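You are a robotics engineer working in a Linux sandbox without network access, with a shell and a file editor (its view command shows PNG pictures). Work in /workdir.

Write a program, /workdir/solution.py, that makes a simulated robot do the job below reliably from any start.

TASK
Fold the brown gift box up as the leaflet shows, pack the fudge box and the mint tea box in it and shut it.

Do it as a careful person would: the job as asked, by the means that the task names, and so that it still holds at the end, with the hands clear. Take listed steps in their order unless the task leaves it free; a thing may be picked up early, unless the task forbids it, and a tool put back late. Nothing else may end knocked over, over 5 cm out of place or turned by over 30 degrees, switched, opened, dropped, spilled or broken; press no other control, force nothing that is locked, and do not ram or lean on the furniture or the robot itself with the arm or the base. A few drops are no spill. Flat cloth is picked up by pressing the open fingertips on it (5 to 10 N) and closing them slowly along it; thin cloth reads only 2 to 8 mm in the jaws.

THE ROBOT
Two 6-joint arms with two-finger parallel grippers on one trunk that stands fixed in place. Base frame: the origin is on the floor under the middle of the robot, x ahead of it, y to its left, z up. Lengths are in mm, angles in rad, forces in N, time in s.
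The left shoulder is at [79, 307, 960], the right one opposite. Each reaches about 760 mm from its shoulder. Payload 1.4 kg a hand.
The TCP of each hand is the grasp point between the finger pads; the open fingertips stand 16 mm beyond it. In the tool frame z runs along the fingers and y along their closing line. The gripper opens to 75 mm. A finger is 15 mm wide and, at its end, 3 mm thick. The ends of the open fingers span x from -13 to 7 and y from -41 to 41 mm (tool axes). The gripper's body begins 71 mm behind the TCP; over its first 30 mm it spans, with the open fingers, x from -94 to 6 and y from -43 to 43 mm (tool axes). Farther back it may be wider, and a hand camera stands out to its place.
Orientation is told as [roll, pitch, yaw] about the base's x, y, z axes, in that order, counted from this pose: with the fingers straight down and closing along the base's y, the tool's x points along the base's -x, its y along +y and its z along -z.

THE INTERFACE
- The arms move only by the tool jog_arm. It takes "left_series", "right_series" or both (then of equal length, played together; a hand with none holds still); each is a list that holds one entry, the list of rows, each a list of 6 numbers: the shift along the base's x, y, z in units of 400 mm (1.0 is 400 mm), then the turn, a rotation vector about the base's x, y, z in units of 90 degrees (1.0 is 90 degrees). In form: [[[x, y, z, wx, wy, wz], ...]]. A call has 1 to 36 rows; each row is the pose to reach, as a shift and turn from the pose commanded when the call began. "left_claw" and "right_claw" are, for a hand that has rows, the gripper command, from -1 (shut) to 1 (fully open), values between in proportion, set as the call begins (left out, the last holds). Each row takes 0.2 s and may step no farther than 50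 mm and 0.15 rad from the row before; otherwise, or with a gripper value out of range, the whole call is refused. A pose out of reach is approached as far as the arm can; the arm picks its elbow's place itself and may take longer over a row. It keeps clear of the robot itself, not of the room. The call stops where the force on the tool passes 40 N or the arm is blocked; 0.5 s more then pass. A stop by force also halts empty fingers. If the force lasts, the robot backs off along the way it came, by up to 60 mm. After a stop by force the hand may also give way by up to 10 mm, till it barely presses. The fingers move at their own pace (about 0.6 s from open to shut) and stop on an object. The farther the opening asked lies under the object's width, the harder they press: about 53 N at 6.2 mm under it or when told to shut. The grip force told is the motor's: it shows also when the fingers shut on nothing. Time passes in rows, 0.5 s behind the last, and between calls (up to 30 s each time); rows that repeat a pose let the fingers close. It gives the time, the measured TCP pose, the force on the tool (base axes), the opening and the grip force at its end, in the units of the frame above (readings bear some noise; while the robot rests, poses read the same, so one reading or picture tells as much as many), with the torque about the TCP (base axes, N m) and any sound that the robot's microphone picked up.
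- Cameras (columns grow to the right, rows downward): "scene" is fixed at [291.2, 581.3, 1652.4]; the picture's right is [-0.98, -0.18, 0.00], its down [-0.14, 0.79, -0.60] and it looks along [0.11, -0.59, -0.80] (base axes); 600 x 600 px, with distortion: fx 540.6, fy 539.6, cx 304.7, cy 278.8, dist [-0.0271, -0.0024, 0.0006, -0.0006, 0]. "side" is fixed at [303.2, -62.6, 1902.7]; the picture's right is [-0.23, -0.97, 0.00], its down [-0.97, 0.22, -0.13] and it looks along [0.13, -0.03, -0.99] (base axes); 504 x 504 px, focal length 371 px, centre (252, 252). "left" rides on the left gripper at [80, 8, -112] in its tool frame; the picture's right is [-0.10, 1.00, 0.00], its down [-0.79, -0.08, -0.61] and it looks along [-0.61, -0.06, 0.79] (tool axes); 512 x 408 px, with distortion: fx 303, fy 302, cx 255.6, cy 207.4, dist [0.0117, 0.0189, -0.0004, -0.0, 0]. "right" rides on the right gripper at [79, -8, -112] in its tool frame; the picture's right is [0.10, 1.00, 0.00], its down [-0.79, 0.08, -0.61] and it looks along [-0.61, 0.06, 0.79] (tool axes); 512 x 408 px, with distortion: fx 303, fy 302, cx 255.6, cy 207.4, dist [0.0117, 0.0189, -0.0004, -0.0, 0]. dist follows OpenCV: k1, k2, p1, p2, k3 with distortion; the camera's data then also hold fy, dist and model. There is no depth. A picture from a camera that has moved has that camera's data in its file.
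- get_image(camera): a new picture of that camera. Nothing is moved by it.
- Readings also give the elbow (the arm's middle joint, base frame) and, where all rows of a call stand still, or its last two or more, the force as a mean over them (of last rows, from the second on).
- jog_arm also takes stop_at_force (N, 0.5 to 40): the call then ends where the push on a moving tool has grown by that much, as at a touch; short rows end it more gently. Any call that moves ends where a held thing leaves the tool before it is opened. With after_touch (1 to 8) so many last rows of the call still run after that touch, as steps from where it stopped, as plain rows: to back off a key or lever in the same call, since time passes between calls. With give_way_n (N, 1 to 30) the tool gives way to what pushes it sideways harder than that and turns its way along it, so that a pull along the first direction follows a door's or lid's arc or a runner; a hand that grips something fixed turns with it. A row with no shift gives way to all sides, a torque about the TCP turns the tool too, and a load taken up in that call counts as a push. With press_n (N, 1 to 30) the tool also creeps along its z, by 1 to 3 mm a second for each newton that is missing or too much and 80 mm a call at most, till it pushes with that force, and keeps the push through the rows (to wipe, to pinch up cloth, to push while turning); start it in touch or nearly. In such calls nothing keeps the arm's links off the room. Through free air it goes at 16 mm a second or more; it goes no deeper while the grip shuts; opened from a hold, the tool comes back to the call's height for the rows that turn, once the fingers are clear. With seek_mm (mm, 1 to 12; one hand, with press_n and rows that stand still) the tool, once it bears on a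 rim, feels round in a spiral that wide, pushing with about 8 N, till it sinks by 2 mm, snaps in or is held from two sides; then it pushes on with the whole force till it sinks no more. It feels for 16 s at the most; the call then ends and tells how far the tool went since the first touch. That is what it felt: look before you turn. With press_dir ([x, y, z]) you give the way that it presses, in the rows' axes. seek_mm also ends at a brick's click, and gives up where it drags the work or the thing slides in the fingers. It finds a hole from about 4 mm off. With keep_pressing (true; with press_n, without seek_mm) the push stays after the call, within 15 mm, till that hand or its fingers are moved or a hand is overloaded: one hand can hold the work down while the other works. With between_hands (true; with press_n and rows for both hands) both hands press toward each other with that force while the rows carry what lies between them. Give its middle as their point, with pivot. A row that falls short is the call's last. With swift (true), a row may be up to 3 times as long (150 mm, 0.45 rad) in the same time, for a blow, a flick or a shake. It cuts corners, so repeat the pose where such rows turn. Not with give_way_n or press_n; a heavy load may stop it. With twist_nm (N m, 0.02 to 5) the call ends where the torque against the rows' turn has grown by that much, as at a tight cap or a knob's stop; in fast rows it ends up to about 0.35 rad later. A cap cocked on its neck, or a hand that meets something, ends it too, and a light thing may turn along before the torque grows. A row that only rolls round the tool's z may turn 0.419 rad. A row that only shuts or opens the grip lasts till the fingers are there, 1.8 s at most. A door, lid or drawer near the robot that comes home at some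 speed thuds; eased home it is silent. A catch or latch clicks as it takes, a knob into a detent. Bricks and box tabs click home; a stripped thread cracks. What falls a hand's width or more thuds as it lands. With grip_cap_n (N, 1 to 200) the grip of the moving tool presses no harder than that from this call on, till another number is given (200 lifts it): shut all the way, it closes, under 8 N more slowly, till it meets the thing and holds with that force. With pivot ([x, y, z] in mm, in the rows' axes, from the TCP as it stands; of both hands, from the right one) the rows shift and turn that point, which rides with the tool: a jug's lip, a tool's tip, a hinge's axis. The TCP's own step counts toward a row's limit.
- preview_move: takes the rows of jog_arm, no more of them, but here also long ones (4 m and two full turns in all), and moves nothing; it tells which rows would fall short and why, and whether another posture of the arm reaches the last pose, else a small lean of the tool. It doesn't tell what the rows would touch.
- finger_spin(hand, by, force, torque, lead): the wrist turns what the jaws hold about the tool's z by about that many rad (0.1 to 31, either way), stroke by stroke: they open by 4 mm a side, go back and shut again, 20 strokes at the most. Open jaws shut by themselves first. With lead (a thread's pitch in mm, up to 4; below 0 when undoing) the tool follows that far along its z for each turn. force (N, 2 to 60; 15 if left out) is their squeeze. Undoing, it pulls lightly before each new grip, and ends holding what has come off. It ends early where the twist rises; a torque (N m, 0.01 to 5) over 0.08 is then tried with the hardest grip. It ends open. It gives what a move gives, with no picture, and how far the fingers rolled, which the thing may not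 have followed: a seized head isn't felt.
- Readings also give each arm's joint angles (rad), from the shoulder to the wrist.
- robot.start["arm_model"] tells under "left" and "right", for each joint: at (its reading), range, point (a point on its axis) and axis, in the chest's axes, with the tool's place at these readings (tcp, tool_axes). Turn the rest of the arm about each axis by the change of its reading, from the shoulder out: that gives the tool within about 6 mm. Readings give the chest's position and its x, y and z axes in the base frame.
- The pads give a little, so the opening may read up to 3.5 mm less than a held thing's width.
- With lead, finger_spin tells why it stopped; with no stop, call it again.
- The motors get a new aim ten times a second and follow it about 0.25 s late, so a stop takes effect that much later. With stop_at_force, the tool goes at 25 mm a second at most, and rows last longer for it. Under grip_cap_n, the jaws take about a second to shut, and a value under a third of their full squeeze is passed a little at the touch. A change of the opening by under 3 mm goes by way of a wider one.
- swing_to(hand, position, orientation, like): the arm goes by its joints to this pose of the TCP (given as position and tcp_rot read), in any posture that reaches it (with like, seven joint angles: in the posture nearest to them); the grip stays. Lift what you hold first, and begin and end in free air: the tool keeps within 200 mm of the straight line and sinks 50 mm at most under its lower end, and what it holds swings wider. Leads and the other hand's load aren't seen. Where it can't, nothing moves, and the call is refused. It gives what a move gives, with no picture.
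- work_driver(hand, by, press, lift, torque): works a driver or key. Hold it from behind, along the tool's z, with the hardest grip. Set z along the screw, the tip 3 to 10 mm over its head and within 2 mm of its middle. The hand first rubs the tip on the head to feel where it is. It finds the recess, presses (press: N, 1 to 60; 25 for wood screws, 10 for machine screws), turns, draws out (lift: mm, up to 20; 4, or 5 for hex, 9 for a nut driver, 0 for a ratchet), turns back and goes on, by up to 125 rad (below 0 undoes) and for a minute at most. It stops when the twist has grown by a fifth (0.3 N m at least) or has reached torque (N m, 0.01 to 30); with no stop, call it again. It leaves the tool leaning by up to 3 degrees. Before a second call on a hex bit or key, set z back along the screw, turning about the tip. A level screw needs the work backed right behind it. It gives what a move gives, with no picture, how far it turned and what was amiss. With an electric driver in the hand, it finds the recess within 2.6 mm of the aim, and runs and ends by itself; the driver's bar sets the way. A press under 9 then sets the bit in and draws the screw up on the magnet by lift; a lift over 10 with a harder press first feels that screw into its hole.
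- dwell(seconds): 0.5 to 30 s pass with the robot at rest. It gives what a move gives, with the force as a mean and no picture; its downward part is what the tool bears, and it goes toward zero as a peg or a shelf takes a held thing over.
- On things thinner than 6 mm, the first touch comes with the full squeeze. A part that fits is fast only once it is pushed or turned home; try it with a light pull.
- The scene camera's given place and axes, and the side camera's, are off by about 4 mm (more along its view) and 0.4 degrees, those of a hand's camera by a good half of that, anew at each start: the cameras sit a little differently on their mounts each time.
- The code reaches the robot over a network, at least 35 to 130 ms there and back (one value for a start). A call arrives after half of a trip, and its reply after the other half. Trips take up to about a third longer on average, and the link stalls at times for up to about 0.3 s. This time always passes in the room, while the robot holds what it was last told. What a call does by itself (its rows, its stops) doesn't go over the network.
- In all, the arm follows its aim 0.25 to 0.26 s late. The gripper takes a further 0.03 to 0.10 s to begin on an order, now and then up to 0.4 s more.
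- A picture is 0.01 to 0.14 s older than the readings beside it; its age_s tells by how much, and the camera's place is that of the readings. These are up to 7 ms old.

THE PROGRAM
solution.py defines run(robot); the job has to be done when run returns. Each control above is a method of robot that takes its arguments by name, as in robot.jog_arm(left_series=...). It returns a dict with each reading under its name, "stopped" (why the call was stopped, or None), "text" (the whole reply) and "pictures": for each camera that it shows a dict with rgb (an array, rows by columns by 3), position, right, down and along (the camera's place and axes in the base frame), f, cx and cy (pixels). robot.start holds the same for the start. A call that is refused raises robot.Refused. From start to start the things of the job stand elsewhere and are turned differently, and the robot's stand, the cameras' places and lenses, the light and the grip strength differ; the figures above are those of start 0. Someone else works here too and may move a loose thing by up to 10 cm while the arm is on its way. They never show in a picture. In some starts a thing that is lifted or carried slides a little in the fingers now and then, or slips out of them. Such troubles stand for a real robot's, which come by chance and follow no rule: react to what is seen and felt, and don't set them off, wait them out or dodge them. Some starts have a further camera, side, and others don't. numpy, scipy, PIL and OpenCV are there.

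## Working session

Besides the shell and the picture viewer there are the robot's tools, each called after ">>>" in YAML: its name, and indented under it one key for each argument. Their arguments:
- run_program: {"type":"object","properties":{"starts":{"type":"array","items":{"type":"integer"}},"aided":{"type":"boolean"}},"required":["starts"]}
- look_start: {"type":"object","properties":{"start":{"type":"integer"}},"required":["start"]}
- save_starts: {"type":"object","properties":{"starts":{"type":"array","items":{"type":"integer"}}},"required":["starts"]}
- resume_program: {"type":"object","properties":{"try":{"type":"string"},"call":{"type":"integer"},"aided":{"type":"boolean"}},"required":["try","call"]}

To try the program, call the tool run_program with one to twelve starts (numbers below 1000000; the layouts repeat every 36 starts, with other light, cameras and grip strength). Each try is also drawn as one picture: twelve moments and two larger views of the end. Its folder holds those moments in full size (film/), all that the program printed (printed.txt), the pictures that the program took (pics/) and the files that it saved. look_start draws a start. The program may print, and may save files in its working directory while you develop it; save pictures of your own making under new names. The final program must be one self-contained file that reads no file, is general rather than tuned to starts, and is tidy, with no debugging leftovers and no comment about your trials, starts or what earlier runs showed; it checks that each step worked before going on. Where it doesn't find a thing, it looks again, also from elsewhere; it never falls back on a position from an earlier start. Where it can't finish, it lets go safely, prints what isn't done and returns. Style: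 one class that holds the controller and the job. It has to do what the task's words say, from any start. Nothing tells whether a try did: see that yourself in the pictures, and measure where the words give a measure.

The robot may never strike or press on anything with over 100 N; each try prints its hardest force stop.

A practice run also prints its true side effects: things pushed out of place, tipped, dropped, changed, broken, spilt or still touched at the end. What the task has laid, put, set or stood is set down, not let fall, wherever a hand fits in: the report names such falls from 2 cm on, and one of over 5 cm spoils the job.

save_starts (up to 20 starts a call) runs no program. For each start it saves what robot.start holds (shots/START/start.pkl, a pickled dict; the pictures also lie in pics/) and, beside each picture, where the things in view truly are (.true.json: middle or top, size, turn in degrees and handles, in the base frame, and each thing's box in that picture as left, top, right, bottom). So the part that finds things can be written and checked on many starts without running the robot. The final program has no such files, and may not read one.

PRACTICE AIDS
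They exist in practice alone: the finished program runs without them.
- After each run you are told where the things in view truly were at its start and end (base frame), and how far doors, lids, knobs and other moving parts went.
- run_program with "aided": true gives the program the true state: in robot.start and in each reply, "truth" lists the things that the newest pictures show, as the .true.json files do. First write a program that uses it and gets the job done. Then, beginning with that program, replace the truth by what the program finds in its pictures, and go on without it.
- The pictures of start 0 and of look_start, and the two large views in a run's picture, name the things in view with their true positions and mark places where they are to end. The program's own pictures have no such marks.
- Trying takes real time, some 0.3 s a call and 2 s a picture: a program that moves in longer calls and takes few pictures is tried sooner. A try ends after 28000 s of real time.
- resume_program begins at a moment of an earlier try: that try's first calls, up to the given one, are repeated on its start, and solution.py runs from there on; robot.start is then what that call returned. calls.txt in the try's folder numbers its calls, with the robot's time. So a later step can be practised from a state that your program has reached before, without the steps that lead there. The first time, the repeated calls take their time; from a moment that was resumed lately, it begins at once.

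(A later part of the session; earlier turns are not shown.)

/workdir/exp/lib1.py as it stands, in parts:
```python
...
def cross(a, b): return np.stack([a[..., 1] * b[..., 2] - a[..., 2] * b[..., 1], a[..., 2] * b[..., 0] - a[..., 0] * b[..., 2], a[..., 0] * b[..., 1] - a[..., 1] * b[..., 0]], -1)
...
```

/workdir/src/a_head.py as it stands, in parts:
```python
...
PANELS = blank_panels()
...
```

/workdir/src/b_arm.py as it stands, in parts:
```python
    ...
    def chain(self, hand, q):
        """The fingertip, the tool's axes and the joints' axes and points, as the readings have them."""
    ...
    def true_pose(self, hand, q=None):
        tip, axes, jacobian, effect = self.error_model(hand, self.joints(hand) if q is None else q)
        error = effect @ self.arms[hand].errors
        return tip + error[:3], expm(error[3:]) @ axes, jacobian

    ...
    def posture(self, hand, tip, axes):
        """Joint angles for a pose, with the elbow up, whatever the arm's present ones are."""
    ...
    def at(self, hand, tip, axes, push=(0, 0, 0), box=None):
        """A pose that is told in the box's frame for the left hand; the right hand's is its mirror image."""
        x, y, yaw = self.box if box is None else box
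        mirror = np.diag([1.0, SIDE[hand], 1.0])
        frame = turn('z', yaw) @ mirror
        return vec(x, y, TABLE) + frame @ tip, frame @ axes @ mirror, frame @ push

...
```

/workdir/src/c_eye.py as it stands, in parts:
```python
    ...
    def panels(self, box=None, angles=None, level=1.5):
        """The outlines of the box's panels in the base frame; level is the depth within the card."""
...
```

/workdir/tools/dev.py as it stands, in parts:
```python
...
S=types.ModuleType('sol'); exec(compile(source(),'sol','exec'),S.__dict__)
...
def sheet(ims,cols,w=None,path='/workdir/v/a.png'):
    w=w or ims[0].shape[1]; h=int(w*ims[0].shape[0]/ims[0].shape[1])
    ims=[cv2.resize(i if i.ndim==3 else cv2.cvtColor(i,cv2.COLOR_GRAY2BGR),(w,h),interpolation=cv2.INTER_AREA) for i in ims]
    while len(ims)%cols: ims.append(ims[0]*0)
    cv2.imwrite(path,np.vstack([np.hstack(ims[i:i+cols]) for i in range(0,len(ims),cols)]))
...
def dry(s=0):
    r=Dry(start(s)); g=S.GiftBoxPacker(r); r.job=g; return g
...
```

View /workdir/start0/pics/000_scene.png

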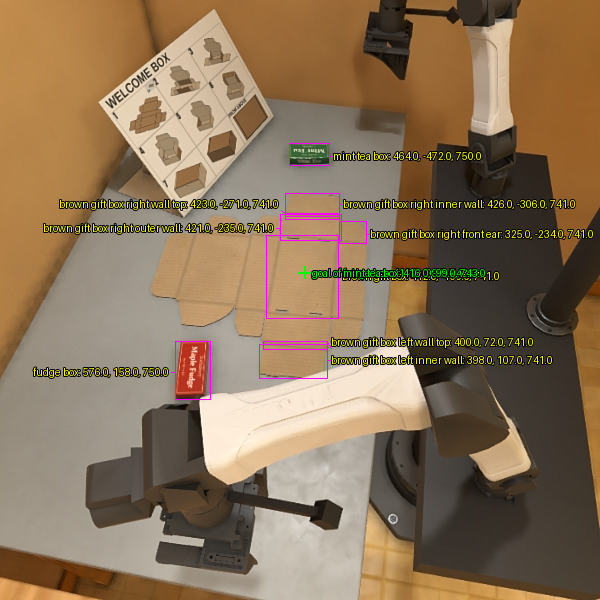

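```bash
cd /workdir && ls pics runs v shots/14 shots/14/pics; cat shots/14/pics/000_side.true.json 2>/dev/null | head -c 5000; cat tools/common.py tools/sheet.py
```

```text
pics:

runs:
003_start0
004_start0
005_start0
005_start6
006_start0
007_start0
008_start0
009_start0
010_start0
011_start14
011_start28
011_start3
011_start5

shots/14:
pics
start.pkl

shots/14/pics:
000_left.json
000_left.png
000_left.true.json
000_right.json
000_right.png
000_right.true.json
000_scene.json
000_scene.png
000_scene.true.json
000_side.json
000_side.png
000_side.true.json

v:
a.png
b.png
blank_avg.png
fits.pkl
m0.png
m1.png
m2.png
{"time_s": 0.0, "things": [{"name": "brown gift box", "centre": [305.0, -44.0, 741.0], "size": [206.0, 128.0, 3.0], "yaw": -75.0, "tilt": 0, "foot_top_z": [740.0, 743.0], "box": [245, 215, 296, 273]}, {"name": "fudge box", "centre": [209.0, 333.0, 750.0], "size": [110.0, 52.0, 20.0], "yaw": -4.0, "tilt": 0, "foot_top_z": [740.0, 760.0], "box": [237, 113, 273, 138]}, {"name": "brown gift box inside", "top": [309.0, -43.0, 743.0], "size": [162.0, 101.0], "yaw": -75.0}, {"name": "mint tea box", "centre": [247.0, -374.0, 750.0], "size": [100.0, 55.0, 20.0], "yaw": 145.0, "tilt": 0, "foot_top_z": [740.0, 760.0], "box": [218, 348, 259, 389]}, {"name": "brown gift box left outer wall", "centre": [268.0, 87.0, 741.0], "moves": "turns", "axis": [0.96, 0.27, 0.0], "pivot": [277.0, 56.0, 741.0], "now": 0.0, "shut_open": [90.0, 0.0], "box": [241, 193, 288, 221]}, {"name": "brown gift box left back ear", "centre": [362.0, 105.0, 741.0], "handles": [[352.0, 127.0, 741.0]], "moves": "turns", "axis": [0.96, 0.27, 0.0], "pivot": [372.0, 78.0, 741.0], "now": 0.0, "shut_open": [90.0, 0.0], "box": [286, 195, 309, 216]}, {"name": "brown gift box left wall top", "centre": [259.0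, 122.0, 741.0], "moves": "turns", "axis": [0.96, 0.27, 0.0], "pivot": [260.0, 118.0, 741.0], "now": 0.0, "shut_open": [90.0, 0.0], "box": [242, 191, 283, 200]}, {"name": "brown gift box left inner wall", "centre": [249.0, 156.0, 741.0], "handles": [[243.0, 179.0, 741.0]], "moves": "turns", "axis": [0.96, 0.27, 0.0], "pivot": [258.0, 125.0, 741.0], "now": 0.0, "shut_open": [90.0, 0.0], "box": [240, 171, 283, 197]}, {"name": "brown gift box back wall", "centre": [398.0, -18.0, 741.0], "moves": "turns", "axis": [0.27, -0.96, 0.0], "pivot": [366.0, -27.0, 741.0], "now": -0.0, "shut_open": [90.0, 0.0], "box": [288, 212, 319, 262]}, {"name": "brown gift box left front ear", "centre": [179.0, 55.0, 741.0], "handles": [[176.0, 78.0, 741.0]], "moves": "turns", "axis": [0.96, 0.27, 0.0], "pivot": [184.0, 26.0, 741.0], "now": -0.0, "shut_open": [90.0, 0.0], "box": [225, 203, 244, 225]}, {"name": "brown gift box left lid wing", "centre": [459.0, 119.0, 741.0], "handles": [[466.0, 146.0, 741.0]], "moves": "turns", "axis": [0.96, 0.27, 0.0], "pivot": [463.0, 95.0, 741.0], "now": 0.0, "shut_open": [90.0, 0.0], "box": [311, 198, 350, 215]}, {"name": "brown gift box right front ear", "centre": [247.0, -193.0, 741.0], "handles": [[257.0, -215.0, 741.0]], "moves": "turns", "axis": [-0.96, -0.27, 0.0], "pivot": [238.0, -166.0, 741.0], "now": -0.0, "shut_open": [90.0, 0.0]}, {"name": "brown gift box right outer wall", "centre": [341.0, -175.0, 741.0], "moves": "turns", "axis": [-0.96, -0.27, 0.0], "pivot": [332.0, -144.0, 741.0], "now": 0.0, "shut_open": [90.0, 0.0]}, {"name": "brown gift box right wall top", "centre": [351.0, -210.0, 741.0], "moves": "turns", "axis": [-0.96, -0.27, 0.0], "pivot": [350.0, -206.0, 741.0], "now": 0.0, "shut_open": [90.0, 0.0]}, {"name": "brown gift box front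 wall", "centre": [212.0, -70.0, 741.0], "moves": "turns", "axis": [-0.27, 0.96, 0.0], "pivot": [243.0, -61.0, 741.0], "now": 0.0, "shut_open": [90.0, 0.0], "box": [224, 222, 253, 285]}, {"name": "brown gift box lid", "centre": [489.0, 7.0, 741.0], "moves": "turns", "axis": [0.27, -0.96, 0.0], "pivot": [429.0, -10.0, 741.0], "now": -0.0, "shut_open": [90.0, 0.0], "box": [311, 208, 365, 274]}]}import json,pickle,glob,cv2,numpy as np
def truth(s):
    th={}
    for f in glob.glob(f'/workdir/shots/{s}/pics/*.true.json'):
        for t in json.load(open(f))['things']: th[t['name'].replace('brown gift box ','')]=t
    return th
def boxpose(th):
    b=th['brown gift box']; c=np.array(b['centre'])
    nom={'left inner wall':(0,207.2),'right inner wall':(0,-207.2),'left wall top':(0,171.8),'right wall top':(0,-171.8),'left front ear':(-95.4,128.7),'right front ear':(-95.4,-128.7),'left back ear':(95,128.5),'right back ear':(95,-128.5),'lid':(191.3,0),'left outer wall':(0,136),'right outer wall':(0,-136),'brown gift box':(0,0),'left lid wing':(192.3,116.4),'right lid wing':(192.3,-116.4)}
    A=np.array([nom[n] for n in nom if n in th]);B=np.array([th[n]['centre'][:2] for n in nom if n in th])
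    a=A-A.mean(0);b=B-B.mean(0); ang=np.arctan2((a[:,0]*b[:,1]-a[:,1]*b[:,0]).sum(),(a*b).sum())
    R=np.array([[np.cos(ang),-np.sin(ang)],[np.sin(ang),np.cos(ang)]])
    return B.mean(0)-R@A.mean(0),ang
def project(cam,P):
    d=P-np.array(cam['position']); z=d@np.array(cam['along']); x=d@np.array(cam['right'])/z; y=d@np.array(cam['down'])/z
    k=cam.get('dist')
    if k is not None:
        r2=x*x+y*y; g=1+k[0]*r2+k[1]*r2*r2+k[4]*r2**3
        x,y=x*g+2*k[2]*x*y+k[3]*(r2+2*x*x), y*g+k[2]*(r2+2*y*y)+2*k[3]*x*y
    return np.stack([cam['f']*x+cam['cx'],cam.get('fy',cam['f'])*y+cam['cy']],-1)
def start(s): return pickle.load(open(f'/workdir/shots/{s}/start.pkl','rb'))
import sys,glob,cv2,numpy as np,re
# sheet.py RUN [cols] [width] [regex]
d=sorted(glob.glob(f'/workdir/runs/{int(sys.argv[1]):03d}_*'))[0] if sys.argv[1]!='last' else sorted(glob.glob('/workdir/runs/*'),key=lambda x:int(x.split('/')[-1].split('_')[0]))[-1]
cols=int(sys.argv[2]) if len(sys.argv)>2 else 3; w=int(sys.argv[3]) if len(sys.argv)>3 else 512
fs=sorted(f for f in glob.glob(d+'/pics/*.png') if '/000_' not in f and (len(sys.argv)<5 or re.search(sys.argv[4],f.split('/')[-1])))
ims=[]
for f in fs:
    im=cv2.imread(f); h=int(w*.8)
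    if im.shape[0]==im.shape[1]: n=im.shape[0]; im=im[n//10:n//10+int(n*.8)]
    else: im=im[::-1,::-1]
    im=cv2.resize(im,(w,h),interpolation=cv2.INTER_AREA if w<512 else cv2.INTER_CUBIC); cv2.putText(im,f.split('/')[-1][:-4],(4,16),0,.55,(255,255,0),2); ims.append(im)
while len(ims)%cols: ims.append(ims[0]*0)
cv2.imwrite('/workdir/v/a.png',np.vstack([np.hstack(ims[i:i+cols]) for i in range(0,len(ims),cols)])); print(d,len(fs))
```

```bash
cd /workdir && ls runs/011_start14 runs/011_start14/pics | head -50; cat tools/rect.py | head -30; ls -la v
```

```text
runs/011_start14:
calls.txt
film
film.png
log.pkl
pics
printed.txt
solution.py

runs/011_start14/pics:
000_left.json
000_left.png
000_right.json
000_right.png
000_scene.json
000_scene.png
000_side.json
000_side.png
002_left.json
002_left.png
004_right.json
004_right.png
005_scene.json
005_scene.png
006_side.json
006_side.png
009_left.json
009_left.png
010_right.json
010_right.png
012_left.json
012_left.png
013_right.json
013_right.png
016_left.json
016_left.png
017_right.json
017_right.png
019_left.json
019_left.png
020_right.json
020_right.png
023_left.json
023_left.png
024_right.json
024_right.png
026_left.json
026_left.png
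027_right.json
027_right.png
from common import *
S=2.0
us=np.arange(330,-150,-1/S); vs=np.arange(260,-260,-1/S)
U,V=np.meshgrid(us,vs,indexing='ij')
ims=[]
for s in [0,1,3,4,5,13,19,22,24,29,32,33,18,26]:
    cam=start(s)['pictures']['scene']; c,a=boxpose(truth(s))
    P=np.stack([c[0]+np.cos(a)*U-np.sin(a)*V,c[1]+np.sin(a)*U+np.cos(a)*V,U*0+743],-1)
    m=project(cam,P).astype(np.float32)
    im=cv2.remap(cam['rgb'],m[...,0],m[...,1],cv2.INTER_CUBIC).astype(np.float32)
    ims.append(im)
def feat(im):
    f=(im[...,0]-im[...,2])/(im.sum(-1)+1); f=np.clip((f-np.percentile(f,20))/(np.median(f[450:750,350:700])-np.percentile(f,20)),0,1); return cv2.GaussianBlur(f,(0,0),2)
ref=np.median([feat(i) for i in ims],0).astype(np.float32)
out=[];Ws=[]
for im in ims:
    W=np.eye(2,3,dtype=np.float32)
    cc,W=cv2.findTransformECC(ref,feat(im).astype(np.float32),W,cv2.MOTION_AFFINE)
    Ws.append(W)
M=np.linalg.inv(np.vstack([np.mean(Ws,0),[0,0,1]]))
for im,W in zip(ims,Ws):
    W=(W@M).astype(np.float32)
    o=cv2.warpAffine(im,W,im.shape[1::-1],flags=cv2.INTER_CUBIC|cv2.WARP_INVERSE_MAP); out.append(o/np.median(o[450:750,350:700],(0,1))*[190,150,105])
av=np.median(out,0).clip(0,255).astype(np.uint8)[...,::-1].copy()
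cv2.imwrite('/workdir/v/blank_avg.png',av)
av=cv2.resize(av,None,fx=1.5,fy=1.5,interpolation=cv2.INTER_CUBIC)
for u in range(-140,330,20): cv2.line(av,(0,int((330-u)*3)),(12,int((330-u)*3)),(0,0,255)); cv2.putText(av,str(u),(14,int((330-u)*3)+4),0,.45,(0,0,255))
for v in range(-240,260,20): cv2.line(av,(int((260-v)*3),0),(int((260-v)*3),12),(0,0,255)); cv2.putText(av,str(v),(int((260-v)*3)-12,26),0,.45,(0,0,255))
cv2.imwrite('/workdir/v/a.png',av)
total 14512
drwxr-xr-x  2 agent agent    4096 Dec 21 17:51 .
drwxr-xr-x 10 agent agent    4096 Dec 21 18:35 ..
-rw-r--r--  1 agent agent 2243287 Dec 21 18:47 a.png
-rw-r--r--  1 agent agent 1155603 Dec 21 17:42 b.png
-rw-r--r--  1 agent agent  771303 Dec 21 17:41 blank_avg.png
-rw-r--r--  1 agent agent  534933 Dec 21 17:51 fits.pkl
-rw-r--r--  1 agent agent 3424212 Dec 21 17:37 m0.png
-rw-r--r--  1 agent agent 3339330 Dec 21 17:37 m1.png
-rw-r--r--  1 agent agent 3367204 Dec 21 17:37 m2.png
```

View /workdir/v/b.png

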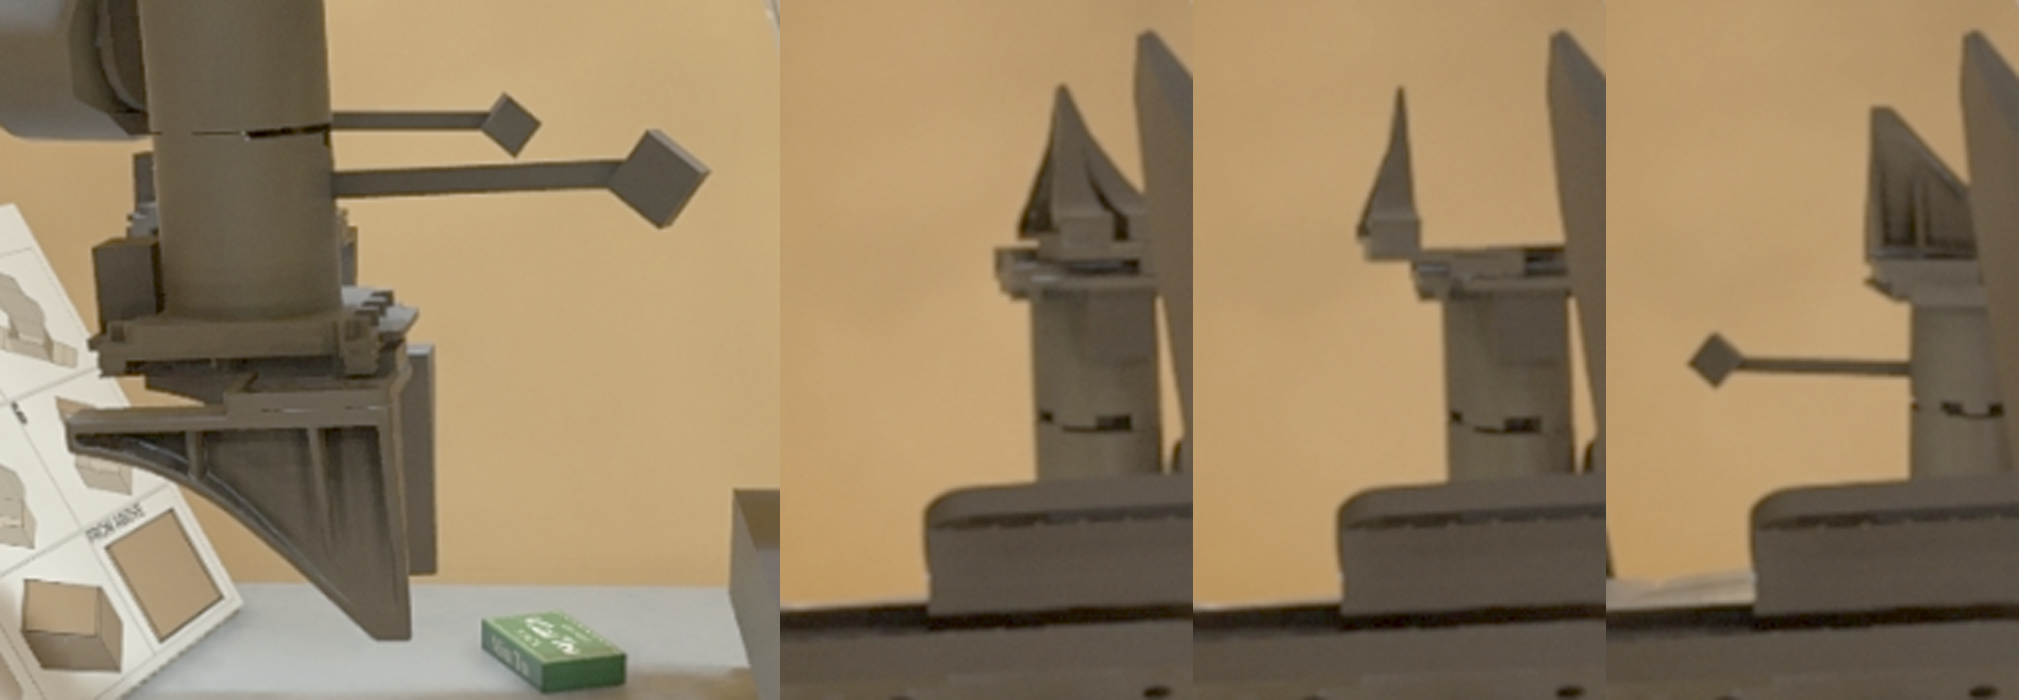

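```bash
cd /workdir && for r in 003 004 005 006; do ls runs/${r}_*/pics/*.png | wc -l; done; python3 tools/sheet.py 3 4 400; 
```

```text
13
8
101
7
/workdir/runs/003_start0 9
```

View /workdir/v/a.png

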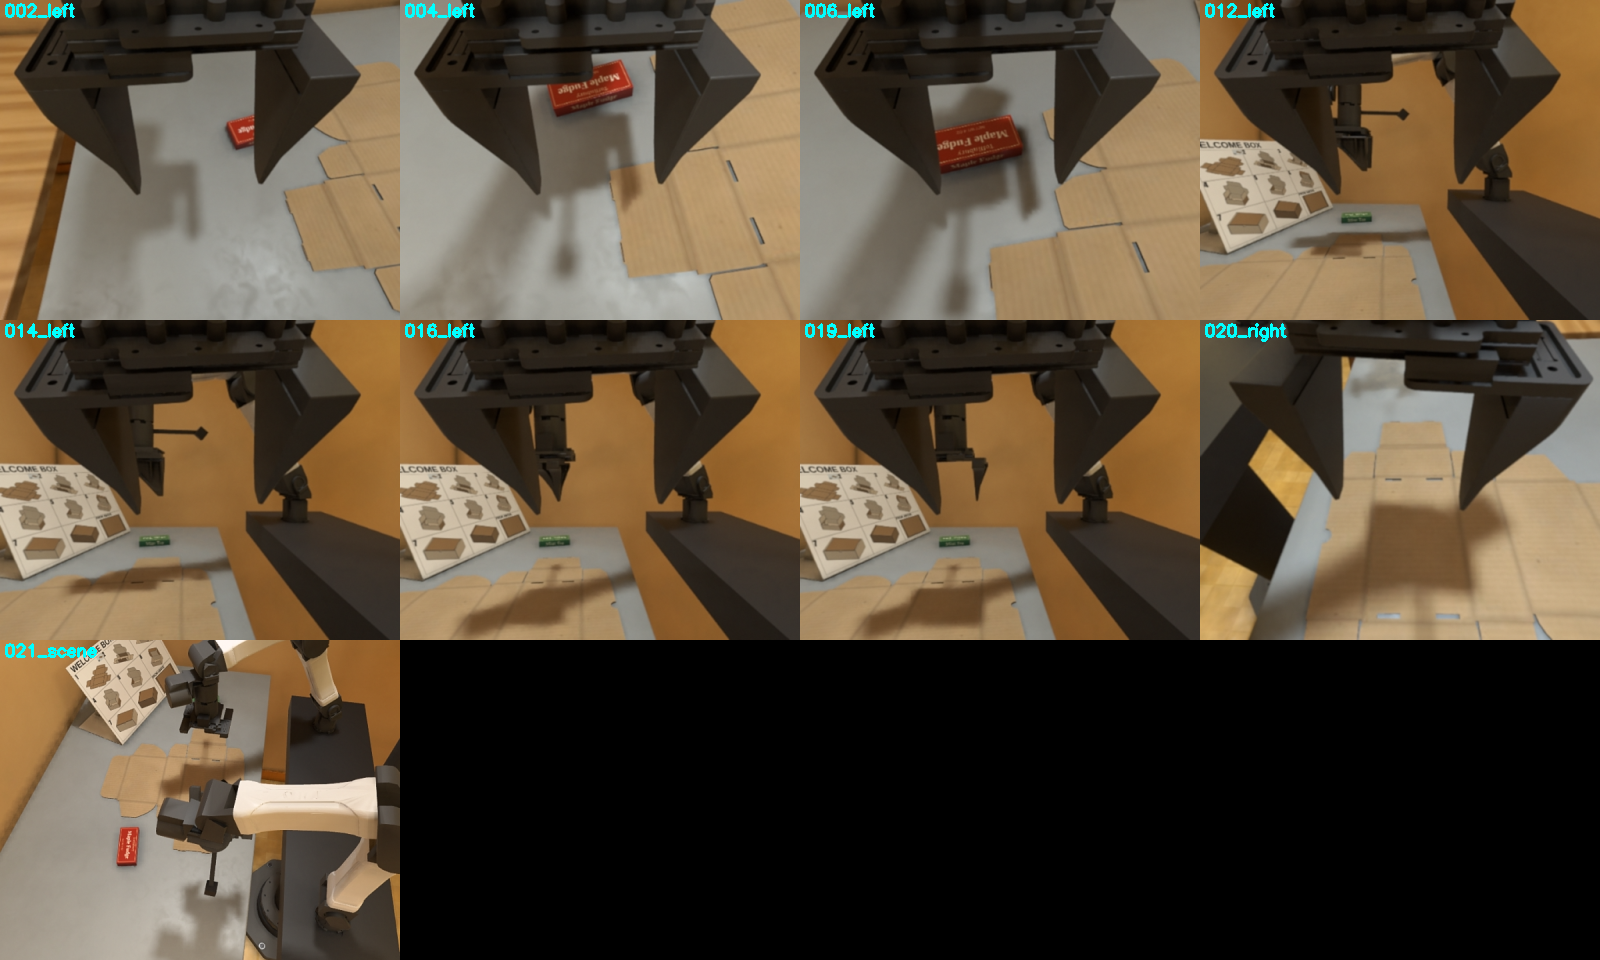

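```bash
cd /workdir && cat > tools/chk.py <<'EOF'
"""offline clearance checks and drawings"""
from dev import *
from scipy.spatial import cKDTree, ConvexHull
vec,tool,turn,cos,sin,unit=S.vec,S.tool,S.turn,S.cos,S.sin,S.unit
def hullpts(P,d=4):
    H=ConvexHull(P,qhull_options='QJ'); out=[]
    for t in H.simplices:
        a,b,c=P[t]; n=int(max(np.linalg.norm(b-a),np.linalg.norm(c-a),np.linalg.norm(c-b))/d)+1
        i,j=np.meshgrid(np.arange(n+1),np.arange(n+1)); m=i+j<=n
        out.append(a+np.outer(i[m]/n,b-a)+np.outer(j[m]/n,c-a))
    return np.unique(np.round(np.vstack(out)/2)*2,axis=0)
F=S.FINGER
FS=[np.r_[F*(1,0,1),F][[0,1,2,k,6,7,8,9,k+7,13]] for k in (2,)]+[np.array([(x,y*t,z) for x,t,z in ((7,12,-40),(-42,12,-40),(-66,17,-57),(-94,22,-66),(-94,22,-87),(7,22,-87)) for y in (0,1)],float)]
FS[0]=np.array([(x,y*t,z) for x,t,z in ((7,3,0),(-8,3,0),(-42,12,-40),(7,12,-40)) for y in (0,1)],float)
FP=np.vstack([hullpts(f) for f in FS]); BODY=np.array([(x,y,z) for x in (-94,6) for y in (-43,43) for z in (-87,-112)],float); BP=hullpts(BODY,6)
def parts(g,hand,q,gap):
    tip,axes,_=g.true_pose(hand,q); _,_,axis,point=g.chain(hand,q); W=lambda P:tip+P@axes.T
    out={}
    for s,n in ((1,'f+'),(-1,'f-')):
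        P=FP*(1,s,1)+(0,s*gap/2,0); far=P[:,2]<-14
        out[n]=(W(P[far]),0); out['tip'+n[1]]=(W(P[~far]),0)
    out['body']=(W(BP),0)
    wrist,cam=W(vec(-44,0,-125)),W(vec(80,0,-128))
    elbow=point[2]+55*unit(np.cross(point[3]-point[2],axis[2])*np.sign(axis[2]@np.cross(point[2]-point[1],point[3]-point[2])))
    for n,a,b,r in (('upper',point[1],point[2],42),('fore',elbow,point[3],36),('j4',point[3],point[4],36),('wrist',point[4],W(vec(-44,0,-140)),33),('stalk',wrist,cam,5),('cam',cam,cam,16),('j5',point[4],point[4]-45*axis[4],38)):
        out[n]=(np.linspace(a,b,12),r)
    return out
def polypts(P,d=3):
    n=np.cross(P[1]-P[0],P[2]-P[0]); e1=unit(P[1]-P[0]); e2=unit(np.cross(n,e1)); Q=np.c_[(P-P[0])@e1,(P-P[0])@e2].astype(np.float32)
    G=np.array([(x,y) for x in np.arange(Q[:,0].min(),Q[:,0].max(),d) for y in np.arange(Q[:,1].min(),Q[:,1].max(),d) if cv2.pointPolygonTest(Q,(float(x),float(y)),False)>=0]).reshape(-1,2)
    return np.vstack([P[0]+np.outer(G[:,0],e1)+np.outer(G[:,1],e2),np.linspace(P,np.roll(P,-1,0),40).reshape(-1,3)])
def sh(n): return ''.join(w[0].upper() if w in S.HANDS else w[:2] for w in n.split())
LOC={}
def panelpts(g,angles):
    out={}
    for (n,pn),P in zip(S.PANELS.items(),g.panels(angles=angles)):
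        O=np.c_[np.array(pn[3],float),np.zeros(len(P))]
        if n not in LOC: LOC[n]=polypts(O)
        A=np.linalg.lstsq(np.c_[O[:,:2],np.ones(len(O))],P,rcond=None)[0]
        out[n]=np.c_[LOC[n][:,:2],np.ones(len(LOC[n]))]@A
    return out
FRAMES=[]
def check(g,tag,poses,angles=None,lim=6,qs=None,draw=True):
    """poses: hand -> (pose, gap)"""
    msg=[];P={};Q={}
    for h,(pose,gap) in poses.items():
        q=qs[h] if qs else g.posture(h,*pose[:2])
        if q is None: msg.append(f'{h} UNREACHABLE'); continue
        L=g.arms[h].limits; m=np.degrees(np.minimum(q-L[:,0],L[:,1]-q)); msg.append(f'{h[0]} j{m.argmin()+1}:{m.min():.0f}')
        P[h]=parts(g,h,q,gap); Q[h]=(q,gap)
    pp={n:cKDTree(x) for n,x in panelpts(g,angles).items()}
    for h,ps in P.items():
        for n,(X,r) in ps.items():
            z=X[:,2].min()-r-740
            if z<lim and not (n[:3]=='tip' and z>-2.5): msg.append(f'{h[0]}.{n}/table {z:.0f}')
            for pn,T in pp.items():
                d=T.query(X,distance_upper_bound=r+lim+2)[0].min()-r-1.5
                if d<lim: msg.append(f'{h[0]}.{n}/{sh(pn)} {d:.0f}')
            d=np.maximum(X[:,0]-152,np.abs(X[:,2]-900)-22).min()-r
            if d<15 and n not in('upper',): msg.append(f'{h[0]}.{n}/trunk {d:.0f}')
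    if len(P)==2:
        best=min((cKDTree(X).query(Y)[0].min()-r-s,n,m) for n,(X,r) in P['left'].items() for m,(Y,s) in P['right'].items())
        if best[0]<50: msg.append(f'ARMS {best[1]}/{best[2]} {best[0]:.0f}')
    print(tag,'|',', '.join(msg))
    if draw: FRAMES.append((tag,g.box.copy(),g.panels(angles=angles),P))
def render(frames=None,views=((-60,25),),w=400,cols=4,span=620,path='/workdir/v/a.png'):
    ims=[]
    for tag,box,polys,P in frames or FRAMES:
        for az,el in views:
            d=turn('z',box[2]+az)@vec(cos(el),0,-sin(el)); r=unit(np.cross(d,(0,0,1))); up=np.cross(r,d); c=vec(box[0],box[1],830); k=w/span
            pr=lambda X:np.c_[(X-c)@r*k+w/2,w*.4-(X-c)@up*k]
            im=np.full((int(w*.75),w,3),235,np.uint8); items=[]
            for p in polys: items.append(((p.mean(0)-c)@d+(300 if p[:,2].max()<745 else 0),'p',p,None))
            for h,ps in P.items():
                for n,(X,rad) in ps.items():
                    if n in('upper',): continue
                    items.append(((X.mean(0)-c)@d,'s',X,(rad,(160,90,60) if h=='left' else (60,60,170))))
            for _,t,X,e in sorted(items,key=lambda x:-x[0]):
                ov=im.copy()
                if t=='p': q=pr(X).astype(np.int32); cv2.fillPoly(ov,[q],(120,170,210)); col=(40,70,110)
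                else:
                    q=pr(X); col=e[1]
                    if e[0]: q=(q[:,None]+e[0]*k*np.c_[np.cos(np.arange(0,6.3,.4)),np.sin(np.arange(0,6.3,.4))]).reshape(-1,2)
                    q=cv2.convexHull(q.astype(np.int32)); cv2.fillPoly(ov,[q],tuple(x+60 for x in col))
                im=cv2.addWeighted(im,.35,ov,.65,0); cv2.polylines(im,[q],True,col,1,cv2.LINE_AA)
            cv2.putText(im,tag,(4,14),0,.45,(0,0,0)); ims.append(im)
    sheet(ims,cols,path=path)
EOF
cat > /tmp/d1.py <<'EOF'
import sys; sys.path.insert(0,'/workdir/tools')
from chk import *
g=dry(14); g.box=vec(320,20,20)
def wing(th,ph,s=84,inc=22,psi=8,v=118):
    # lid frame
    Rw=turn('y',-th); Rl=turn('y',-(th+ph)); h=vec(64,0,1.5)+Rw@vec(65,0,0)
    e=th+ph
    # wing angle so that the tool is inclined by inc
    best=min(np.arange(-40,41,1.),key=lambda w:abs(np.degrees(np.arcsin((Rl@turn('x',w)@vec(sin(psi),cos(psi),0))[2]))-inc)+abs(w)*.25)
    W=Rl@turn('x',best); tip=h+Rl@vec(s,92,0)+W@vec(0,v-92,0)
    z=-W@vec(sin(psi),cos(psi),0); x=-W@vec(cos(psi),-sin(psi),0)
    return g.at('left',tip,np.c_[x,np.cross(z,x),z]),{'back wall':th,'lid':ph,'left lid wing':best}
hold=(g.at('right',(-40,60,3),tool(35,15,-90)),0)
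for th in (0,25,50):
    p=vec(64,119,1.5)+turn('y',-th)@vec(64,0,0)
    check(g,f'lift{th}',{'left':(g.at('left',p+vec(-37.5,0,-2),tool(0,-5,-90)),75),'right':hold},{'back wall':th})
for th,ph in ((21,0),(50,0),(90,0),(120,-20),(145,-40),(165,-55),(90,-25)):
  for psi in (8,):
    p,a=wing(th,ph,psi=psi); check(g,f'w{th} {ph} {a["left lid wing"]}',{'left':(p,3),'right':hold},a)
render()
EOF
python3 /tmp/d1.py
```

```text
lift0 | l j4:50, r j3:33, l.tip+/table -4, l.tip+/bawa 3, l.tip+/Lbaea 1, l.tip+/Lliwi 1, l.tip-/fl 5, l.tip-/Louwa 0, r.tip+/fl -1, r.tip-/fl -1
lift25 | l j4:45, r j3:33, l.f+/Lliwi 5, l.tip+/bawa 2, l.tip+/Lbaea 1, l.tip+/Lliwi -1, r.tip+/fl -1, r.tip-/fl -1
lift50 | l j4:43, r j3:33, l.f+/li 2, l.f+/Lliwi -1, l.tip+/bawa 2, l.tip+/li 6, l.tip+/Lbaea 0, l.tip+/Lliwi -1, r.tip+/fl -1, r.tip-/fl -1
w21 0 20.0 | l j5:22, r j3:33, l.f+/Lliwi -0, l.tip+/Lliwi -0, l.f-/Lliwi 0, l.tip-/Lliwi 0, r.tip+/fl -1, r.tip-/fl -1
w50 0 25.0 | l j3:33, r j3:33, l.f+/Lliwi -0, l.tip+/Lliwi -0, l.f-/Lliwi 0, l.tip-/Lliwi 0, r.tip+/fl -1, r.tip-/fl -1
w90 0 0.0 | l j3:12, r j3:33, l.f+/Lliwi 0, l.tip+/Lliwi 0, l.f-/Lliwi 0, l.tip-/Lliwi 0, r.tip+/fl -1, r.tip-/fl -1
w120 -20 0.0 | left UNREACHABLE, r j3:33, r.tip+/fl -1, r.tip-/fl -1, r.j5/li 3, r.j5/tufl -15
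w145 -40 -18.0 | l j5:12, r j3:33, l.f+/Lliwi 0, l.tip+/Lliwi 0, l.f-/Lliwi 0, l.tip-/Lliwi -0, r.tip+/fl -1, r.tip-/fl -1, r.body/li 4, r.body/tufl 5, r.j4/tufl -3, r.wrist/tufl 0, r.j5/tufl -20
w165 -55 -40.0 | left UNREACHABLE, r j3:33, r.tip+/fl -1, r.f-/li 0, r.f-/tufl 2, r.tip-/fl -1, r.body/li -1, r.body/tufl -0, r.body/Rliwi -1, r.j4/tufl -7, r.wrist/li 1, r.wrist/tufl -12, r.wrist/Rliwi 5, r.j5/tufl -9
w90 -25 36.0 | l j3:10, r j3:33, l.f+/Lliwi -0, l.tip+/Lliwi -0, l.f-/Lliwi 0, l.tip-/Lliwi 0, r.tip+/fl -1, r.tip-/fl -1
```

View /workdir/v/a.png

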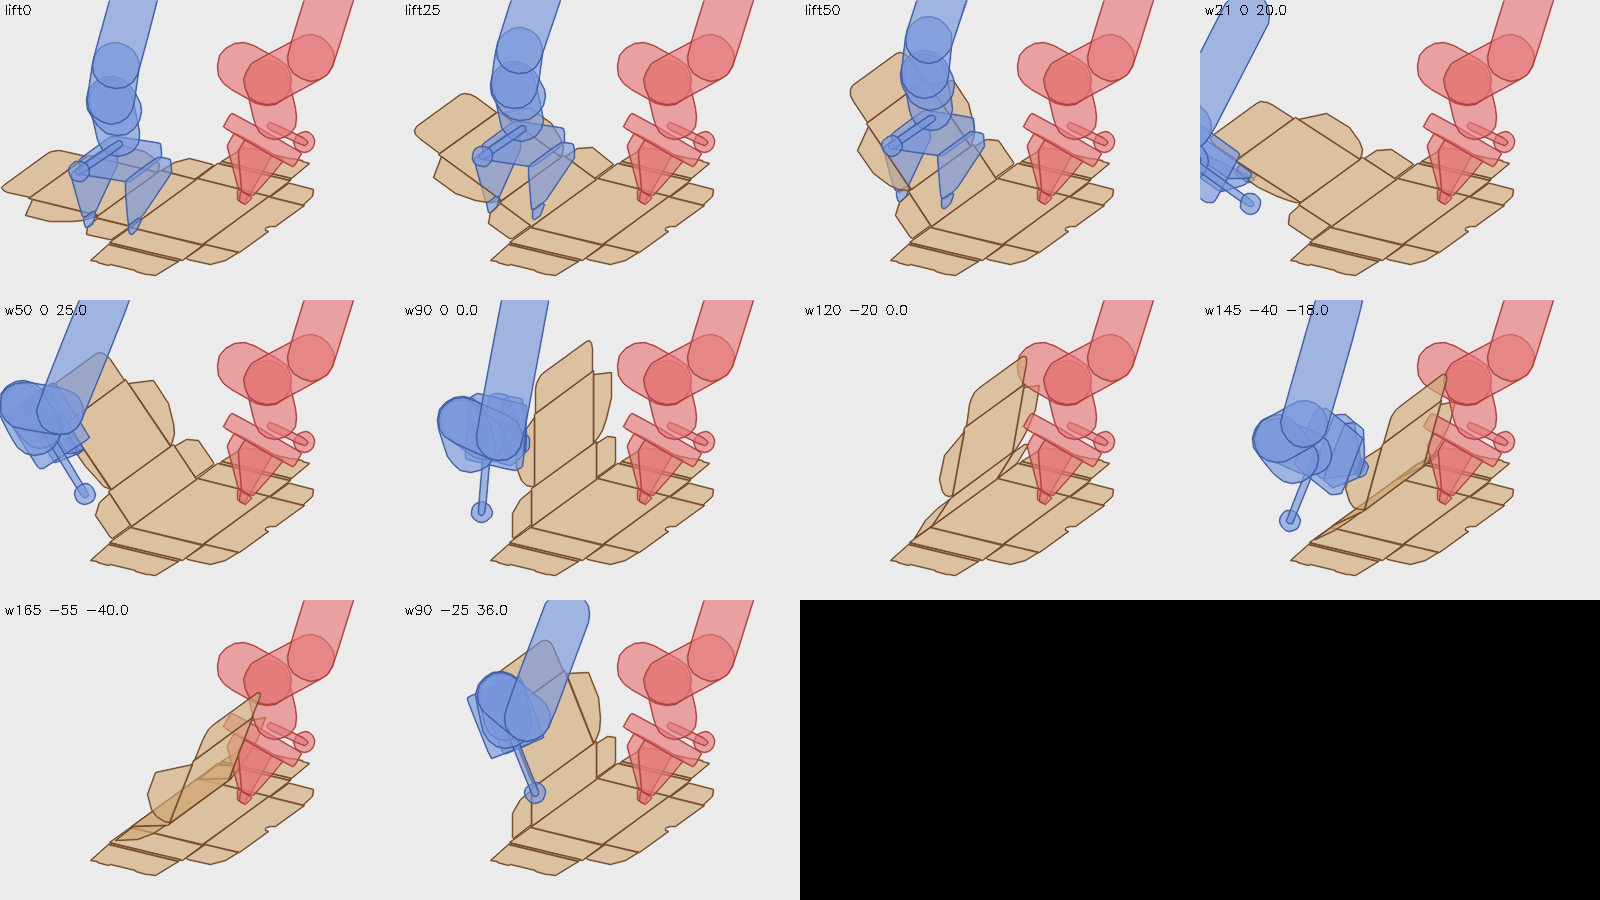

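```bash
cd /workdir && cat > /tmp/d1.py <<'EOF'
import sys; sys.path.insert(0,'/workdir/tools')
from chk import *
g=dry(14)
for h in S.HANDS: print(np.degrees(g.arms[h].limits).round().tolist())
print(g.arms['left'].point.round())
def touch(hand,p,axes,d,gap=0):
    C=np.array([(x,y*(gap/2+3),0) for x in (-8,6) for y in (-1,1)])@axes.T
    w=np.exp(C@unit(d)/1.5); return g.at(hand,p-w@C/w.sum(),axes)
for box in ((320,20,20),(320,50,30)):
  g.box=vec(*box); print(box)
  hold=(touch('right',vec(-35,-15,3),tool(20,20,-90),(0,0,-1)),0)
  check(g,'lift50',{'left':(g.at('left',vec(64,119,1.5)+turn('y',-50)@vec(64,0,0)+vec(-37.5,0,-2),tool(0,-5,-90)),75),'right':hold},{'back wall':50},draw=False)
  for th,ph,out,yaw,ear in ((22,0,58,0,40),(50,0,55,0,25),(90,0,50,-20,0),(120,-20,40,-45,0),(145,-45,30,-70,0),(165,-65,25,-80,0)):
    R=turn('y',-th); p=vec(64,85,1.5)+R@vec(50,0,-1.5)
    if th<60: p[2]-=10*cos(th)
    check(g,f'p{th}',{'left':(touch('left',p,tool(out,0,yaw),R@vec(0,0,1)),0),'right':hold},{'back wall':th,'lid':ph,'left back ear':ear,'left lid wing':ear},draw=box[2]==20)
render(views=((-90,10),(0,15)))
EOF
python3 /tmp/d1.py
```

```text
[[-148.0, 173.0], [-88.0, 118.0], [2.0, 175.0], [-88.0, 88.0], [2.0, 178.0], [-118.0, 118.0]]
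[[-148.0, 173.0], [-88.0, 118.0], [2.0, 175.0], [-88.0, 88.0], [2.0, 178.0], [-118.0, 118.0]]
[[  60.  300.  919.]
 [  76.  289.  960.]
 [ 159.  230. 1204.]
 [ 365.   85. 1192.]
 [ 397.   62. 1118.]
 [ 365.   85. 1083.]]
(320, 20, 20)
lift50 | l j4:43, r j3:47, l.f+/li 2, l.f+/Lliwi -1, l.tip+/bawa 2, l.tip+/li 6, l.tip+/Lbaea 0, l.tip+/Lliwi -1, r.tip+/fl -1, r.tip-/fl 0, ARMS f-/body 36
p22 | l j5:35, r j3:47, l.f+/bawa 2, l.f+/Lbaea 2, l.tip+/bawa 3, l.tip+/Lbaea 3, l.f-/bawa -1, l.f-/li 6, l.f-/Lbaea -1, l.f-/Lliwi 4, l.tip-/bawa -0, l.tip-/li 6, l.tip-/Lbaea 3, l.tip-/Lliwi 6, l.body/Lliwi 1, r.tip+/fl -1, r.tip-/fl 0
p50 | l j5:38, r j3:47, l.f+/bawa -0, l.f+/Lbaea -1, l.tip+/bawa -1, l.tip+/Lbaea 0, l.f-/bawa -1, l.f-/li 5, l.f-/Lbaea -1, l.f-/Lliwi -1, l.tip-/bawa -1, l.tip-/Lbaea 1, l.body/Lliwi -1, r.tip+/fl -1, r.tip-/fl 0
p90 | l j3:37, r j3:47, l.f+/bawa -1, l.f+/Lbaea -1, l.f+/Lliwi 0, l.tip+/bawa -1, l.tip+/Lbaea 0, l.f-/bawa -1, l.f-/li 2, l.f-/Lbaea -1, l.f-/Lliwi -1, l.tip-/bawa -1, l.tip-/li 2, l.tip-/Lbaea 1, l.tip-/Lliwi 3, l.body/Lliwi -1, r.tip+/fl -1, r.tip-/fl 0
p120 | l j3:36, r j3:47, l.f+/bawa 5, l.f+/Lbaea 6, l.tip+/bawa -0, l.tip+/Lbaea 6, l.f-/bawa 3, l.f-/li 3, l.f-/Lbaea 5, l.f-/Lliwi 2, l.tip-/bawa -1, l.tip-/li 3, l.tip-/Lbaea 6, l.tip-/Lliwi 4, l.body/Lliwi -1, r.tip+/fl -1, r.tip-/fl 0, r.j5/tufl 1
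p145 | l j3:38, r j3:47, l.tip+/bawa -0, l.f-/Lliwi 4, l.tip-/bawa -0, l.body/li -0, l.body/Lliwi -1, r.tip+/fl -1, r.tip-/fl 0, r.j5/tufl -22, ARMS body/body 23
p165 | l j3:39, r j3:47, l.tip+/bawa -0, l.f-/Lliwi 5, l.tip-/bawa -0, l.body/li -1, l.body/tufl 1, l.body/Lliwi -1, r.tip+/fl -1, r.tip-/fl 0, r.body/li 2, r.body/tufl 4, r.j4/tufl 1, r.wrist/tufl 4, r.j5/tufl -17, ARMS body/body 5
(320, 50, 30)
lift50 | l j4:47, r j3:52, l.f+/li 2, l.f+/Lliwi -1, l.tip+/bawa 2, l.tip+/li 6, l.tip+/Lbaea 0, l.tip+/Lliwi -1, r.tip+/fl -1, r.tip-/fl 0, ARMS f-/body 36
p22 | l j3:34, r j3:52, l.f+/bawa 2, l.f+/Lbaea 2, l.tip+/bawa 3, l.tip+/Lbaea 3, l.f-/bawa -1, l.f-/li 6, l.f-/Lbaea -1, l.f-/Lliwi 4, l.tip-/bawa -0, l.tip-/li 6, l.tip-/Lbaea 3, l.tip-/Lliwi 6, l.body/Lliwi 1, r.tip+/fl -1, r.tip-/fl 0
p50 | l j3:30, r j3:52, l.f+/bawa -0, l.f+/Lbaea -1, l.tip+/bawa -1, l.tip+/Lbaea 0, l.f-/bawa -1, l.f-/li 4, l.f-/Lbaea -1, l.f-/Lliwi -1, l.tip-/bawa -1, l.tip-/Lbaea 1, l.body/Lliwi -1, r.tip+/fl -1, r.tip-/fl 0
p90 | l j3:25, r j3:52, l.f+/bawa -1, l.f+/Lbaea -1, l.f+/Lliwi 0, l.tip+/bawa -1, l.tip+/Lbaea 0, l.f-/bawa -1, l.f-/li 2, l.f-/Lbaea -1, l.f-/Lliwi -1, l.tip-/bawa -1, l.tip-/li 2, l.tip-/Lbaea 1, l.tip-/Lliwi 3, l.body/Lliwi -1, r.tip+/fl -1, r.tip-/fl 0
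p120 | l j3:26, r j3:52, l.f+/bawa 5, l.f+/Lbaea 6, l.tip+/bawa -0, l.tip+/Lbaea 6, l.f-/bawa 3, l.f-/li 3, l.f-/Lbaea 5, l.f-/Lliwi 2, l.tip-/bawa -1, l.tip-/li 3, l.tip-/Lbaea 6, l.tip-/Lliwi 3, l.body/Lliwi -1, r.tip+/fl -1, r.tip-/fl 0, r.j5/tufl -6
p145 | l j3:29, r j3:52, l.tip+/bawa -0, l.f-/Lliwi 4, l.tip-/bawa -0, l.body/li -0, l.body/Lliwi -1, r.tip+/fl -1, r.tip-/fl 0, r.j5/tufl -30, ARMS body/body 23
p165 | l j3:31, r j3:52, l.tip+/bawa -0, l.f-/Lliwi 5, l.tip-/bawa -0, l.body/li -1, l.body/tufl 1, l.body/Lliwi -1, r.tip+/fl -1, r.tip-/fl 0, r.body/li 2, r.body/tufl 4, r.j4/tufl -3, r.wrist/tufl 0, r.j5/tufl -22, ARMS body/body 5
```

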